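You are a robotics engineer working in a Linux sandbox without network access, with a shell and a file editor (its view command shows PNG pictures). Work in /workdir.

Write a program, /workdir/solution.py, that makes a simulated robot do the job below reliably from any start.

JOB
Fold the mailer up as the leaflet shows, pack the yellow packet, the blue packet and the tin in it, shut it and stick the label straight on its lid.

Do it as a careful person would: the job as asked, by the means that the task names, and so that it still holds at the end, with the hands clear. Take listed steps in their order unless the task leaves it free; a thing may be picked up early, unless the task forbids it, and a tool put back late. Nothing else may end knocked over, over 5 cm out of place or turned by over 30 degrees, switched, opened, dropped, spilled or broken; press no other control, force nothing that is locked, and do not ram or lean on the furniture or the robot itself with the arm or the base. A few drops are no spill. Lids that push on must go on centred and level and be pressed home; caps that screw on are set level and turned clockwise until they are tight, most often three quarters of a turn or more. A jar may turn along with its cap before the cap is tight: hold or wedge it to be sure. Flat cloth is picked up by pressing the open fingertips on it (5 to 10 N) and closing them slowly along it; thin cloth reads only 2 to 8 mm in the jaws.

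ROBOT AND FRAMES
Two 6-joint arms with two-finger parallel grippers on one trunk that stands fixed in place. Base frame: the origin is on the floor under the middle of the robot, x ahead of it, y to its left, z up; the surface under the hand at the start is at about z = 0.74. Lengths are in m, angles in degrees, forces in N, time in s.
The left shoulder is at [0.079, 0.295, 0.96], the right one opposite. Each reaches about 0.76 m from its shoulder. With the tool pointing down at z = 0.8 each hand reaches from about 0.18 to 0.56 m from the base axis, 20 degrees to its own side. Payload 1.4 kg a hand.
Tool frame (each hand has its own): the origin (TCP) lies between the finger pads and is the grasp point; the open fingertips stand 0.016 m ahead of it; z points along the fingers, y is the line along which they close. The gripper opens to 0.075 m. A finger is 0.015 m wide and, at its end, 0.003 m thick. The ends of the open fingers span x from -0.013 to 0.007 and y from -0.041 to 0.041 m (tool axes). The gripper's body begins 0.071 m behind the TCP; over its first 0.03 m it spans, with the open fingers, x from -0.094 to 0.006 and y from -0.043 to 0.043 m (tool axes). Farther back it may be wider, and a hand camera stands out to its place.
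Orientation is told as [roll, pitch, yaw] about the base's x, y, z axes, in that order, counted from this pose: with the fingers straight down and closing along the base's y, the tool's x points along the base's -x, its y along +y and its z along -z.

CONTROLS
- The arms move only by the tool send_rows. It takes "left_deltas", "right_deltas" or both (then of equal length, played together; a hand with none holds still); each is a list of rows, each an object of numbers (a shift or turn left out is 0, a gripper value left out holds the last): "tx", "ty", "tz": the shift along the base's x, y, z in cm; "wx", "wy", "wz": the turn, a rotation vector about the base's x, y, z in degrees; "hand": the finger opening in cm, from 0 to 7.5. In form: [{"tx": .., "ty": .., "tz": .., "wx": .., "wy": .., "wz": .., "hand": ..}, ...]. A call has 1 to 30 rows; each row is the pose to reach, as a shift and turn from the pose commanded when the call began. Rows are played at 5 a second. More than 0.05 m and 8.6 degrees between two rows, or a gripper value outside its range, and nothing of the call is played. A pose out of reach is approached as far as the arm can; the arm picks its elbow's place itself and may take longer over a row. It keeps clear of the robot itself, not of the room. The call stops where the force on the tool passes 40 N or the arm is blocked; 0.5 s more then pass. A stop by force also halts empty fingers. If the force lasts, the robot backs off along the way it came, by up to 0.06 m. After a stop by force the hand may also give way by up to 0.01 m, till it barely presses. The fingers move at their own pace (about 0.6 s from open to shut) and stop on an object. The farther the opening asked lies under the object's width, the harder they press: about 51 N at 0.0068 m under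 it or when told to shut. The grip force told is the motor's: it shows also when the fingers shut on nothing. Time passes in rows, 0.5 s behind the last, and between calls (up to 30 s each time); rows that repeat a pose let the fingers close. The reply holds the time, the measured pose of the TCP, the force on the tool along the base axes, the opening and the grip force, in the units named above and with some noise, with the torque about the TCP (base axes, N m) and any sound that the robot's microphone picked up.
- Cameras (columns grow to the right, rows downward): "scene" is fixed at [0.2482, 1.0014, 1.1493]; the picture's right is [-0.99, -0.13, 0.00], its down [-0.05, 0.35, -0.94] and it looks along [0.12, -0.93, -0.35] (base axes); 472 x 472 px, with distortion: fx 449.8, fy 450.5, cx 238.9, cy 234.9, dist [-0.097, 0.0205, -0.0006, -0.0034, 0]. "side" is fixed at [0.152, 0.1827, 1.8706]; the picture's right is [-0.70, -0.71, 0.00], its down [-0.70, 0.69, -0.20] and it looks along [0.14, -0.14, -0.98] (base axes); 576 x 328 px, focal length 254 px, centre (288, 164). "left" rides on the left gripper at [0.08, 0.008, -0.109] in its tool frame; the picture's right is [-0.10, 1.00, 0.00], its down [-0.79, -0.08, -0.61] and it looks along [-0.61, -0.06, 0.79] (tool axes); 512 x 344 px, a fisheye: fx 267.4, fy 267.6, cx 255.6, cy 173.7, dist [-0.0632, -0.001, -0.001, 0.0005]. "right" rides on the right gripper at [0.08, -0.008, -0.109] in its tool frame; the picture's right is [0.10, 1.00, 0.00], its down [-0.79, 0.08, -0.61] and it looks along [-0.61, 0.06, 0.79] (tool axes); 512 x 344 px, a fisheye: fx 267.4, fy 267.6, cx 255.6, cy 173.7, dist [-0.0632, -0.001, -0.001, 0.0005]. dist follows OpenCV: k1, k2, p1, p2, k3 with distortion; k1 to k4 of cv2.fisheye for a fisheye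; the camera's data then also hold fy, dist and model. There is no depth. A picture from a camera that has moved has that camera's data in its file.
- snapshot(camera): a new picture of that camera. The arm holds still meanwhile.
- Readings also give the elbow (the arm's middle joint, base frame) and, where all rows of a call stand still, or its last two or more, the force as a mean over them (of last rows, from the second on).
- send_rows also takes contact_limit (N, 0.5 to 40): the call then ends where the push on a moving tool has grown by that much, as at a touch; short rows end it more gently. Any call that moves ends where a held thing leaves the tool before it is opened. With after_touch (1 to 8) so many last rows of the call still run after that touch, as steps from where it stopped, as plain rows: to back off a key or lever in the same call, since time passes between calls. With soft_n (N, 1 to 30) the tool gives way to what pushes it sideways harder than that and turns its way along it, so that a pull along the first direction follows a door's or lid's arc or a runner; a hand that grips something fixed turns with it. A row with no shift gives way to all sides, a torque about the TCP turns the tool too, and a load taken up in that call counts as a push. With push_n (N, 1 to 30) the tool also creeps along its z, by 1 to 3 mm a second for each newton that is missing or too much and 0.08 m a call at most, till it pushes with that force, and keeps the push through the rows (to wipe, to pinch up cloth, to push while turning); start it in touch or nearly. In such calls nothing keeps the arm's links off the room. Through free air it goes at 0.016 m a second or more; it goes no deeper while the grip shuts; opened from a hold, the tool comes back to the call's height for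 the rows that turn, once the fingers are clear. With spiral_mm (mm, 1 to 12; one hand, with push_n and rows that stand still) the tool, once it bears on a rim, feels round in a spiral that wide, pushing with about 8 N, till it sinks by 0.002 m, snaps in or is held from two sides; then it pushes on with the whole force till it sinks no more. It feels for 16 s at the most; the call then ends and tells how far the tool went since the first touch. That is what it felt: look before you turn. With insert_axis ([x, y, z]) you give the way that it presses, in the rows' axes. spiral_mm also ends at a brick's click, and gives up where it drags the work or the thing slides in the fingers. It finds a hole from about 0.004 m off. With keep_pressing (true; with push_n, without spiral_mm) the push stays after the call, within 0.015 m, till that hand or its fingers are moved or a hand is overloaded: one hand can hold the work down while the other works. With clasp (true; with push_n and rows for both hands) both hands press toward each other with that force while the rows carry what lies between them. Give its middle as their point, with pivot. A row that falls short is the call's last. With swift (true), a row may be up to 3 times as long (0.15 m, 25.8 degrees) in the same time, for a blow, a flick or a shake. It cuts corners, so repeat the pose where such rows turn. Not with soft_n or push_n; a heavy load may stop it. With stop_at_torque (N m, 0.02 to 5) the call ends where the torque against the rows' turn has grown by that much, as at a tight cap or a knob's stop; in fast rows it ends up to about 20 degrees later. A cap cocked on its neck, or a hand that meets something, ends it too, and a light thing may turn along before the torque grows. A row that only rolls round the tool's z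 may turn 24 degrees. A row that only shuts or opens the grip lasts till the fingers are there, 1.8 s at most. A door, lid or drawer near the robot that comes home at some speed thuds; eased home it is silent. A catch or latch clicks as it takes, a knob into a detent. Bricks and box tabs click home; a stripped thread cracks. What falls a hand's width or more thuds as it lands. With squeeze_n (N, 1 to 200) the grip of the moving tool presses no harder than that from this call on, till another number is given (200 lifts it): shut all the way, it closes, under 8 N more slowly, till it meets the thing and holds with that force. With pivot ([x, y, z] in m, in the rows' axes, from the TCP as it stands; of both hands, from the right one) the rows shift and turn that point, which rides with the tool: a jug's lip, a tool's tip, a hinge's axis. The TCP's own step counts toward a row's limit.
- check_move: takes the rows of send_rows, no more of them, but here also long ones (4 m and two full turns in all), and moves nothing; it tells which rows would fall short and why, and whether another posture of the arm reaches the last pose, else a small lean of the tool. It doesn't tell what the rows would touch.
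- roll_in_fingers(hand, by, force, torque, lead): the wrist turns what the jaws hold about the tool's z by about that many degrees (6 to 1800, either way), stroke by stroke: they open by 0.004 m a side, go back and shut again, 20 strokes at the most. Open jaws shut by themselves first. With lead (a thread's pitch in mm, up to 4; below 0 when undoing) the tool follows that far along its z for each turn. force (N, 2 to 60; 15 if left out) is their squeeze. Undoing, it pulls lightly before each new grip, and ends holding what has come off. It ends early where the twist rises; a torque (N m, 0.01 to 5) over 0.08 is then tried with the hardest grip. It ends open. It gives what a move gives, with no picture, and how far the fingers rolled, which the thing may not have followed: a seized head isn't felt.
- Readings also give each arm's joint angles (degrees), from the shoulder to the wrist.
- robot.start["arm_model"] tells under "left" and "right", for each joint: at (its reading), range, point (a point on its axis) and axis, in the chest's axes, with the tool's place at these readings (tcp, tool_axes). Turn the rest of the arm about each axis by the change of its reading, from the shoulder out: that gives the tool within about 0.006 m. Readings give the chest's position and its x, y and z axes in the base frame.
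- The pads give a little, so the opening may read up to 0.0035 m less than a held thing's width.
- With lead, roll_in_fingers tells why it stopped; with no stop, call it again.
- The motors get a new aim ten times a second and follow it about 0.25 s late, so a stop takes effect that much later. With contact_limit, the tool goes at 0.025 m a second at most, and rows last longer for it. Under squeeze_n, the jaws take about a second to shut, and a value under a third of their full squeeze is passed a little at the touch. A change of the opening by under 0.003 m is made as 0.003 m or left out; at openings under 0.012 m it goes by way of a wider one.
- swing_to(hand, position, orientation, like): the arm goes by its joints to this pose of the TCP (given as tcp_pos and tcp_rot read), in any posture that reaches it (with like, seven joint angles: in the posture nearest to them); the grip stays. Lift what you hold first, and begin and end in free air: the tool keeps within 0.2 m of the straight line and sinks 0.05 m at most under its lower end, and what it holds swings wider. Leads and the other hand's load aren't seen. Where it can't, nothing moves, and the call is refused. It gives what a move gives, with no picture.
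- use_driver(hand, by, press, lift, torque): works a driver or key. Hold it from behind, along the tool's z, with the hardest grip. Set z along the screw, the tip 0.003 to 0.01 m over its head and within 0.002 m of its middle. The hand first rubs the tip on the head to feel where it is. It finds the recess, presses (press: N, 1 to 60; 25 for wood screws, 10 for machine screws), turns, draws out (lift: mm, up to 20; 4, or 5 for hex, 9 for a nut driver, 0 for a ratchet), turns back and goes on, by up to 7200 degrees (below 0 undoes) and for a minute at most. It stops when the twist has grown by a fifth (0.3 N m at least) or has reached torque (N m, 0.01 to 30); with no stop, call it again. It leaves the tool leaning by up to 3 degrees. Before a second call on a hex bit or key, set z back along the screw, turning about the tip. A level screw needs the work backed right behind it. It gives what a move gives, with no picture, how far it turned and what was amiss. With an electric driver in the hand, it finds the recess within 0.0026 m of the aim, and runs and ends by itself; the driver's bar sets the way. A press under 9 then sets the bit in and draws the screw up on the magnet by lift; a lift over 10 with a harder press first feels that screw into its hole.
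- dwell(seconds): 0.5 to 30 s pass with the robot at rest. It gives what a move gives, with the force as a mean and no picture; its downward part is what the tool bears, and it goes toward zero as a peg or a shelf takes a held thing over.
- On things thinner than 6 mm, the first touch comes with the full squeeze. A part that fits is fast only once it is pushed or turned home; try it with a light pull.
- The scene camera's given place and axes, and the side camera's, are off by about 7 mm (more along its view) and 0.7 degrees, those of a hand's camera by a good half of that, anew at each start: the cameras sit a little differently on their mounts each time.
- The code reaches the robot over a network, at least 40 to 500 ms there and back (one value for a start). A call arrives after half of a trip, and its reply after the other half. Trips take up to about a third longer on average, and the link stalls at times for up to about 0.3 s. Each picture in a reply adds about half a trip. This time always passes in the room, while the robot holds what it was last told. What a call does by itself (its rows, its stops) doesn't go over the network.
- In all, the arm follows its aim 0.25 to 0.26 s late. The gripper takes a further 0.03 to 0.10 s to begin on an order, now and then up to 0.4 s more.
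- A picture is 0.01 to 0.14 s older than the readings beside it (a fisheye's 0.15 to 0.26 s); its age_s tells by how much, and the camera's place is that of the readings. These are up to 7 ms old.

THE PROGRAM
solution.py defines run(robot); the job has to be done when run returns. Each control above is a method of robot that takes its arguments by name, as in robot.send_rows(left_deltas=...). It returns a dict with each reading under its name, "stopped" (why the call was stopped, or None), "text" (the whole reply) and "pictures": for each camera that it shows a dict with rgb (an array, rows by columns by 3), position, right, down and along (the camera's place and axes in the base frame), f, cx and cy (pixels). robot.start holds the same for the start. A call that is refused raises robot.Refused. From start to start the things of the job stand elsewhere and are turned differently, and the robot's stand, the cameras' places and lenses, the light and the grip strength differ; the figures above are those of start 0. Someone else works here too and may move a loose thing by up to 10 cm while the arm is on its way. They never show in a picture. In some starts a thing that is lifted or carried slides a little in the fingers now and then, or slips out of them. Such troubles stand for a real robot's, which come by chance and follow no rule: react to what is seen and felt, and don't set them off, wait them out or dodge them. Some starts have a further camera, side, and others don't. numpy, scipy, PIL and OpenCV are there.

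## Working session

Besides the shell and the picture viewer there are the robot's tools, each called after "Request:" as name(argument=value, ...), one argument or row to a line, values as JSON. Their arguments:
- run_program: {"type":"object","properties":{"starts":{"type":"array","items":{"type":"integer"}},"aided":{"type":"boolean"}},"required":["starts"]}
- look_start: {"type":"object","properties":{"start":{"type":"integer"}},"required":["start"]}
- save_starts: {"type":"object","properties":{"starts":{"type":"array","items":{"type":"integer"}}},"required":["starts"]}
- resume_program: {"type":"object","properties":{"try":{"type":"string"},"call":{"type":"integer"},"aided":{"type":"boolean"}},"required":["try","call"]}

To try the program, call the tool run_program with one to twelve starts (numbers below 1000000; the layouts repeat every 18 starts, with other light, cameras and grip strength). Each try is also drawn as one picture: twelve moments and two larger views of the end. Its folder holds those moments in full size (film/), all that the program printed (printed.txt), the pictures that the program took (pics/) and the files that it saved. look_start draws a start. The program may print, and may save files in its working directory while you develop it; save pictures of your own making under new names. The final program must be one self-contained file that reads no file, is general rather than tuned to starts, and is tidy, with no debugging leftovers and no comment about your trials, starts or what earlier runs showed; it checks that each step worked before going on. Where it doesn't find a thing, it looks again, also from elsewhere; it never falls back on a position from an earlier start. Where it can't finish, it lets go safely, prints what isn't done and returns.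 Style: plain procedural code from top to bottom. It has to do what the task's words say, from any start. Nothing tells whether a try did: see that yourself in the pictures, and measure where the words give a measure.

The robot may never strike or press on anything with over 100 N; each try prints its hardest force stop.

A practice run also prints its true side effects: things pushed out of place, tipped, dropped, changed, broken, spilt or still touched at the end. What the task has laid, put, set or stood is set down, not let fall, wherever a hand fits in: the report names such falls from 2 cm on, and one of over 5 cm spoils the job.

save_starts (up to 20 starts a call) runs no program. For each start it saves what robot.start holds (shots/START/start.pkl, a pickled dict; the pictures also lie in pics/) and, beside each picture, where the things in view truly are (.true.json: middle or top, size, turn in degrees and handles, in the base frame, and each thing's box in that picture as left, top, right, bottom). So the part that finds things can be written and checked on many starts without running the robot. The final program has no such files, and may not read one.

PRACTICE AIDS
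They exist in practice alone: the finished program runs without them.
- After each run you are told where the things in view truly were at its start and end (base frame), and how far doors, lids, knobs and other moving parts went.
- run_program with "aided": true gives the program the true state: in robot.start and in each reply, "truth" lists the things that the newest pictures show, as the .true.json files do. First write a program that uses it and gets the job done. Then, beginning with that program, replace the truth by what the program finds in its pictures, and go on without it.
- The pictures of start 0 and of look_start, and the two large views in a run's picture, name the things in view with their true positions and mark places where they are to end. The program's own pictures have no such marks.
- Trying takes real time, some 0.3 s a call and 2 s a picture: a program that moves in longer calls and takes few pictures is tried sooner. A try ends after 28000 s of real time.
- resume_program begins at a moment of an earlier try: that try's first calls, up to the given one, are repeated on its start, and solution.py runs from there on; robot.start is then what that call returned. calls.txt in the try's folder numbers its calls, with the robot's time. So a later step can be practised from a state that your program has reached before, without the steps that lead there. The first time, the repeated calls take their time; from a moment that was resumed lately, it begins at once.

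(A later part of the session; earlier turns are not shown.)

```bash
cd /workdir; wc -l src/*.py; ls runs | tail -30
```

```text
  394 src/a_base.py
  207 src/b_blank.py
   43 src/c_model.py
  183 src/c_see.py
  307 src/c_table.py
  372 src/d_fold.py
  104 src/dbg.py
  184 src/e_lid.py
  102 src/f_label.py
 1896 total
060_start5
061_start0
061_start11
061_start2
061_start9
062_start100
062_start101
062_start102
062_start103
062_start104
062_start105
062_start106
062_start107
062_start108
062_start109
062_start110
062_start117
063_start111
063_start112
063_start113
063_start114
063_start115
063_start116
063_start118
063_start119
063_start120
063_start121
064_start114
065_start114
066_start114
```

```bash
cd /workdir; cat src/a_base.py
```

```text
"""Fold a roll-end mailer, pack it, shut it and label it with two arms."""
import re
from itertools import product

import cv2
import numpy as np
from scipy.ndimage import map_coordinates
from scipy.optimize import least_squares
from scipy.spatial.transform import Rotation

HANDS = ("left", "right")
SIDE = {"left": -1, "right": 1}
OTHER = {"left": "right", "right": "left"}
TABLE = 0.74
UP = np.array([0.0, 0.0, 1.0])
OPEN = 75
S = {}  # everything that the program knows about the robot and the scene


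class Failed(Exception):
    """A step could not be done."""


# ---------------------------------------------------------------- geometry

def sind(a):
    return np.sin(np.radians(a))


def cosd(a):
    return np.cos(np.radians(a))


def wrap(a):
    return (a + 180) % 360 - 180


def unit(v):
    v = np.asarray(v, float)
    return v / np.linalg.norm(v)


def cross(a, b):
    return np.array([a[1] * b[2] - a[2] * b[1], a[2] * b[0] - a[0] * b[2], a[0] * b[1] - a[1] * b[0]])


def rot(v):
    return cv2.Rodrigues(np.asarray(v, float))[0]


def rotvec(R):
    return Rotation.from_matrix(R).as_rotvec()


def turn(axis, degrees):
    return rot(np.asarray(axis, float) * np.radians(degrees))


def pose(R=np.eye(3), p=(0, 0, 0)):
    T = np.eye(4)
    T[:3, :3], T[:3, 3] = R, p
    return T


def inv(T):
    return pose(T[:3, :3].T, -T[:3, :3].T @ T[:3, 3])


def apply(T, P):
    return np.asarray(P, float) @ T[:3, :3].T + T[:3, 3]


def nudge(x):
    return pose(rot(x[:3]), x[3:6])


def shifted(T, d):
    return pose(T[:3, :3], T[:3, 3] + d)


def on_table(x, y, yaw):
    return pose(turn(UP, yaw), (x, y, TABLE))


def flat(T):
    return np.array([T[0, 3], T[1, 3], np.degrees(np.arctan2(T[1, 0], T[0, 0]))])


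def axes(z, x):
    """The rotation whose third axis is z and whose first lies nearest to x."""
    z = unit(z)
    x = unit(np.asarray(x, float) - z * (np.asarray(x, float) @ z))
    return np.stack([x, cross(z, x), z], 1)


def lean(heading, tilt, roll=0):
    """A tool that points down, tilted toward the heading; unrolled, its camera is on the underside."""
    return turn(UP, heading) @ turn((0, 1, 0), -tilt) @ np.diag([-1.0, 1, -1]) @ turn(UP, roll)


def tool(point, R, tip=(0, 0, 16)):
    """The pose with rotation R that has a point of the tool at the given point (both in mm)."""
    return pose(R, (np.asarray(point, float) - R @ tip) / 1000)


def between(A, B, s):
    return pose(rot(rotvec(B[:3, :3] @ A[:3, :3].T) * s) @ A[:3, :3], A[:3, 3] + (B[:3, 3] - A[:3, 3]) * s)


def gap(A, B):
    """Distance (m) and angle (degrees) between two poses."""
    c = (np.trace(B[:3, :3] @ A[:3, :3].T) - 1) / 2
    return np.linalg.norm(B[:3, 3] - A[:3, 3]), np.degrees(np.arccos(np.clip(c, -1, 1)))


# ---------------------------------------------------------------- arm kinematics

LIMITS = np.radians([[-148, 173], [-88, 118], [2, 175], [-88, 88], [2, 178], [-118, 118]])
UPPER, FORE, WRIST, BEND = 0.264, 0.2522, 0.074, np.radians(-13.76)
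TCP = np.array([0.044, 0, 0.1663])


def shoulder(hand):
    return np.array([0.06, -0.3 * SIDE[hand], 0.96])


def chain(hand, q):
    """Shoulder, elbow, wrist and hand joint, the axis of the last but one joint, and the tool's pose."""
    sg = SIDE[hand]
    out = np.array([np.cos(q[0]), sg * np.sin(q[0]), 0])
    lean = np.array([q[1], q[1] + q[2] + BEND, q[1] + q[2] + q[3], q[1] + q[2] + q[3] - np.pi / 2])
    d = np.outer(np.sin(lean), out) + np.outer(np.cos(lean), UP)
    points = shoulder(hand) + np.cumsum([0.02 * out, UPPER * d[0], FORE * d[1], WRIST * d[2]], 0)
    R = rot(-sg * d[3] * (q[4] - np.pi / 2)) @ np.stack([-d[3], cross(UP, out), d[2]], 1) @ rot(UP * sg * q[5])
    return points, d[3], pose(R, points[3] + R @ TCP)


def fk(hand, q):
    return chain(hand, q)[2]


def jacobian(hand, q, point):
    """Rows: how each joint moves a point that rides with the tool (first three) and turns the tool."""
    points, swing, T = chain(hand, q)
    sg = SIDE[hand]
    level = np.array([-sg * np.sin(q[0]), np.cos(q[0]), 0])
    spins = np.array([sg * UP, level, level, level, -sg * swing, sg * T[:3, 2]])
    return np.c_[np.cross(spins, point - np.vstack([shoulder(hand), points, points[3]])), spins]


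def ik(hand, T):
    """Joint angles for a tool pose, and the degrees left to the nearest limit."""
    sg, R = SIDE[hand], T[:3, :3]
    w = T[:3, 3] - R @ TCP - shoulder(hand)
    heading = np.arctan2(w[1], w[0])
    out = np.array([np.cos(heading), np.sin(heading), 0])
    left = cross(UP, out)
    lean = np.arctan2(R[:, 2] @ out, R[2, 2]) % (2 * np.pi)
    u = np.sin(lean) * out + np.cos(lean) * UP
    a = np.sin(lean) * UP - np.cos(lean) * out
    swing = np.arctan2(R[:, 2] @ left, R[:, 2] @ u)
    roll = np.arctan2(R[:, 0] @ (np.cos(swing) * left - np.sin(swing) * u), -R[:, 0] @ a)
    w = w - WRIST * u - 0.02 * out
    c = (w @ w - UPPER ** 2 - FORE ** 2) / (2 * UPPER * FORE)
    knee = np.arccos(np.clip(c, -1, 1))
    first = np.arctan2(w @ out, w[2]) - np.arctan2(FORE * np.sin(knee), UPPER + FORE * np.cos(knee))
    q = np.array([sg * heading, first, knee - BEND, lean - first - knee + BEND, np.pi / 2 - sg * swing, sg * roll])
    stretch = knee - 0.3 if c < 1 else 0.7 - c
    return q, np.degrees(min((q - LIMITS[:, 0]).min(), (LIMITS[:, 1] - q).min(), stretch))


BALLS = np.array([(-12, 0, -22, 22), (-20, 0, -72, 44), (-66, 0, -72, 44), (-44, 0, -140, 36), (30, 0, -117, 18), (82, 0, -116, 28)]) / 1000


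def balls(hand, T):
    """Centres and radii of balls that cover the hand and its arm."""
    (base, elbow, wrist, joint), swing, _ = chain(hand, ik(hand, T)[0])
    arm = np.vstack([np.linspace(elbow, wrist, 5), joint, joint + 0.06 * swing])
    return np.vstack([apply(T, BALLS[:, :3]), arm]), np.r_[BALLS[:, 3], [0.04] * len(arm)]


def from_block(points, middle, half):
    return np.linalg.norm(np.maximum(abs(points - middle) - half, 0), axis=1)


def can_reach(hand, T, margin=8):
    """Whether the pose is within the joints' range and clear of the robot's stand, the table and the label feeder."""
    if spare(hand, T) < margin:
        return False
    centres, radii = balls(hand, T)
    stand = from_block(centres, (0, 0, 0.865), (0.145, 0.45, 0.03)) - 0.025
    feeder = from_block(apply(inv(S["feeder"]), centres), (0, 0.038, -0.04), (0.06, 0.059, 0.04)) - 0.002
    stand = np.minimum(stand, from_block(centres, shoulder(hand) - 0.04 * UP, (0, 0, 0.04)) - 0.065)
    return min((stand - radii).min(), (feeder - radii).min(), (centres[:, 2] - TABLE - radii)[1:].min() - 0.008) > 0


def apart(left, right):
    (a, r), (b, s) = balls("left", left), balls("right", right)
    return (np.linalg.norm(a[:, None] - b, axis=2) - r[:, None] - s).min()


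def radial(hand, point):
    """Distance and heading of a point from the hand's shoulder."""
    x, y = np.asarray(point)[:2] - shoulder(hand)[:2]
    return np.hypot(x, y), np.degrees(np.arctan2(y, x))


# ---------------------------------------------------------------- moving

STIFFNESS = np.array([80.0, 80, 80, 10, 10, 10])  # N m per radian
LAG = np.radians([0.2, 0.33, 0.25, 0.25, 0.28, 0.18])  # by which friction keeps each joint behind its aim


def read_pose(hand):
    reply = S["reply"]
    R = Rotation.from_euler("xyz", reply[hand + "_tcp_rot"], degrees=True).as_matrix()
    return pose(R @ np.diag([-1.0, 1, -1]), reply[hand + "_tcp_pos"])


def true_pose(hand, T=None):
    """The tool's pose with the calibrated joint offsets taken into account."""
    return fk(hand, ik(hand, read_pose(hand) if T is None else T)[0] + S["offset"][hand])


def spare(hand, T):
    q, margin = ik(hand, T)
    q = q - S["offset"][hand]
    return min(margin + 3, np.degrees(min((q - LIMITS[:, 0]).min(), (LIMITS[:, 1] - q).min())))


def force(hand):
    return np.array(S["reply"].get(hand + "_mean force", S["reply"][hand + "_ft_force"]))


def width(hand):
    return S["reply"][hand + "_grip_width"] * 1000


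def start_up(robot):
    S.clear()
    S.update(robot=robot, reply=robot.start, white={}, clicks=0, angles={}, goods={}, feeder=np.eye(4))
    S["offset"] = {h: np.zeros(6) for h in HANDS}
    S["mount"] = {h: np.zeros(6) for h in HANDS}
    S["slack"] = {h: np.zeros(6) for h in HANDS}
    S["push"] = {h: np.zeros(3) for h in HANDS}
    S["tip"] = {h: np.array([0, 0, 0.016]) for h in HANDS}
    S["grip"] = {h: OPEN for h in HANDS}
    S["sent"] = {h: read_pose(h) for h in HANDS}
    S["aim"] = dict(S["sent"])
    for name, picture in robot.start["pictures"].items():
        S["white"][name] = white_point(picture["rgb"])


def send(commands, options):
    """Play commanded poses and finger openings as rows. Gives the row at which they ended early, else 0."""
    calls = {}
    for hand, poses in commands.items():
        base, rows = S["sent"][hand], []
        for T, opening in poses:
            values = [*((T[:3, 3] - base[:3, 3]) * 100), *np.degrees(rotvec(T[:3, :3] @ base[:3, :3].T)), opening / 10]
            rows.append(dict(zip(("tx", "ty", "tz", "wx", "wy", "wz", "hand"), map(float, values))))
        calls[hand + "_deltas"] = rows
    reply = S["reply"] = S["robot"].send_rows(**calls, **options)
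    S["clicks"] += len(re.findall("click", "".join(re.findall("heard:.*", reply["text"]))))
    short = {hand: text for hand in HANDS for key, text in reply.items() if key.startswith(hand + " hand out of reach")}
    ended = reply["stopped"] or "".join(short.values())
    row = int(re.search(r"row (\d+)", ended + " row 1")[1]) if ended else 0
    if ended: print("#DBG stop", list(short), ended)  #DBG
    for hand in HANDS:
        if reply["stopped"] or hand in short:
            S["sent"][hand], S["aim"][hand], S["push"][hand] = read_pose(hand), true_pose(hand), np.zeros(3)
        elif hand in commands:
            S["sent"][hand] = commands[hand][row - 1][0]
            S["aim"][hand] = true_pose(hand) if row else S["aim"][hand]
    return row


def command(hand, T, push):
    """The pose to ask for so that the tool comes to T and presses there with the force `push`."""
    q = ik(hand, T)[0]
    bend = jacobian(hand, q, apply(T, S["tip"][hand]))[:, :3] @ push / STIFFNESS
    return fk(hand, q - S["offset"][hand] + LAG * S["slack"][hand] + bend)


def move(paths, grips=None, step=0.035, twist=7.0, rest=2, patience=8, **options):
    """Lead the hands side by side through their waypoints: a true tool pose, or (pose, force to press with[, opening])."""
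    S["grip"].update(grips or {})
    resting = {hand: [(S["aim"][hand], S["push"][hand])] for hand in HANDS}
    rows = {hand: [(S["aim"][hand], S["push"][hand], S["grip"][hand])] for hand in paths}
    for i in range(max(map(len, paths.values()))):
        legs, count = {}, 1
        for hand, path in paths.items():
            end = path[min(i, len(path) - 1)]
            end = end if isinstance(end, tuple) else (end, np.zeros(3))
            A, f, v, B, g, w = legs[hand] = (*rows[hand][-1], *end, rows[hand][-1][2])[:6]
            d, a = gap(A, B)
            far, round_ = gap(command(hand, A, f), command(hand, B, g))
            count = max(count, int(np.ceil(max(d / step, a / twist, far / 0.04, round_ / 7.2, np.linalg.norm(g - f) / 3, abs(w - v) / 9) - 1e-3)))
        for hand, (A, f, v, B, g, w) in legs.items():
            rows[hand] += [(between(A, B, s), f + (g - f) * s, v + (w - v) * s) for s in np.arange(1, count + 1) / count]
    commands = {}
    dbg_rows(rows)  #DBG
    for hand, poses in rows.items():
        before, commands[hand] = ik(hand, poses[0][0])[0], []
        for T, push, opening in poses[1:]:
            q = ik(hand, T)[0]
            S["slack"][hand] = np.clip(S["slack"][hand] + (q - before) / (0.5 * LAG), -1, 1)
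            commands[hand].append((command(hand, T, push), opening))
            before = q
        commands[hand] += commands[hand][-1:] * rest
        S["aim"][hand], S["push"][hand], S["grip"][hand] = poses[-1]
    for i in range(0, len(commands[hand]), 30):
        row = send({h: c[i:i + 30] for h, c in commands.items()}, options)
        stop = S["reply"]["stopped"]
        if row and (stop or i + row < len(rows[hand]) - 1):
            patience -= 3 if stop and "left the tool" not in stop else 1
            if patience < 0:
                raise Failed("an arm cannot go on: " + (stop or "its way is out of reach"))
            remaining = {h: poses[min(i + row + (not stop), len(poses) - 1):] for h, poses in rows.items()}
            return move(resting | remaining, {h: poses[0][2] for h, poses in remaining.items()}, step, twist, rest, patience, **options)
        if row:
            return


def go(hand, path, grip=None, **options):
    path = path if isinstance(path, list) else [path]
    move({hand: path}, None if grip is None else {hand: grip}, **options)


def joint_path(hand, A, B):
    """Poses on the way from A to B when all joints turn evenly."""
    a, b = ik(hand, A)[0], ik(hand, B)[0]
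    count = int(np.degrees(abs(b - a).max()) / 5) + 1
    return [fk(hand, a + (b - a) * (i + 1) / count) for i in range(count)]


# ---------------------------------------------------------------- cameras

def nominal_mount(hand):
    sg = SIDE[hand]
    return pose(axes((-0.609, 0.0597 * sg, 0.791), (0.0975 * sg, 0.9952, 0)), (0.08, -0.008 * sg, -0.1093))


def white_point(rgb):
    pixels = rgb[::3, ::3].reshape(-1, 3).astype(float) + 1
    tint = pixels / pixels.mean(1, keepdims=True)
    grey = (np.ptp(tint, axis=1) < 0.25) & (pixels.mean(1) > 70)
    return np.median(tint[grey], 0) if grey.sum() > 100 else np.ones(3)


def view_of(name, picture):
    """A picture with its colours balanced and its camera's best known pose."""
    view = dict(picture, name=name)
    view["pose"] = pose(axes(picture["along"], picture["right"]), picture["position"])
    if name in HANDS:
        view["joints"] = ik(name, view["pose"] @ inv(nominal_mount(name)))[0]
        view["pose"] = camera_pose(name, view["joints"], S["offset"][name], S["mount"][name])
    colour = cv2.GaussianBlur(picture["rgb"].astype(np.float32), (0, 0), 0.7) / S["white"][name].astype(np.float32)
    view["light"] = colour.mean(2)
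    view["tint"] = colour / (view["light"][..., None] + 6)
    red, green, blue = view["tint"].transpose(2, 0, 1)
    view["pink"] = red - green - 2.5 * np.maximum(green - blue - 0.08, 0)
    return view


def camera_pose(hand, q, offset, mount):
    return fk(hand, q + offset) @ nominal_mount(hand) @ nudge(mount)


def look(name):
    return view_of(name, S["robot"].snapshot(camera=name)["pictures"][name])


def project(view, P, T=None):
    """Pixels of base-frame points; T stands in for the camera's pose."""
    T = view["pose"] if T is None else T
    x, y, z = np.moveaxis((np.asarray(P) - T[:3, 3]) @ T[:3, :3], -1, 0)
    if view.get("model") == "fisheye":
        r = np.hypot(x, y) + 1e-12
        t = np.minimum(np.arctan2(r, z), 1.7)
        scale = t * np.polyval([*view["dist"][::-1], 1], t * t) / r
        u, v = x * scale, y * scale
    else:
        u, v = np.clip(x / np.maximum(z, 1e-6), -1.5, 1.5), np.clip(y / np.maximum(z, 1e-6), -1.5, 1.5)
        if "dist" in view:
            k1, k2, p1, p2, k3 = view["dist"]
            r2 = u * u + v * v
            scale = np.polyval([k3, k2, k1, 1], r2)
            u, v = u * scale + 2 * p1 * u * v + p2 * (r2 + 2 * u * u), v * scale + p1 * (r2 + 2 * v * v) + 2 * p2 * u * v
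    return np.stack([view["f"] * u + view["cx"], view.get("fy", view["f"]) * v + view["cy"]], -1)


def sample(image, pixels, outside=0.0):
    return map_coordinates(image, [pixels[..., 1], pixels[..., 0]], order=1, cval=outside)
```

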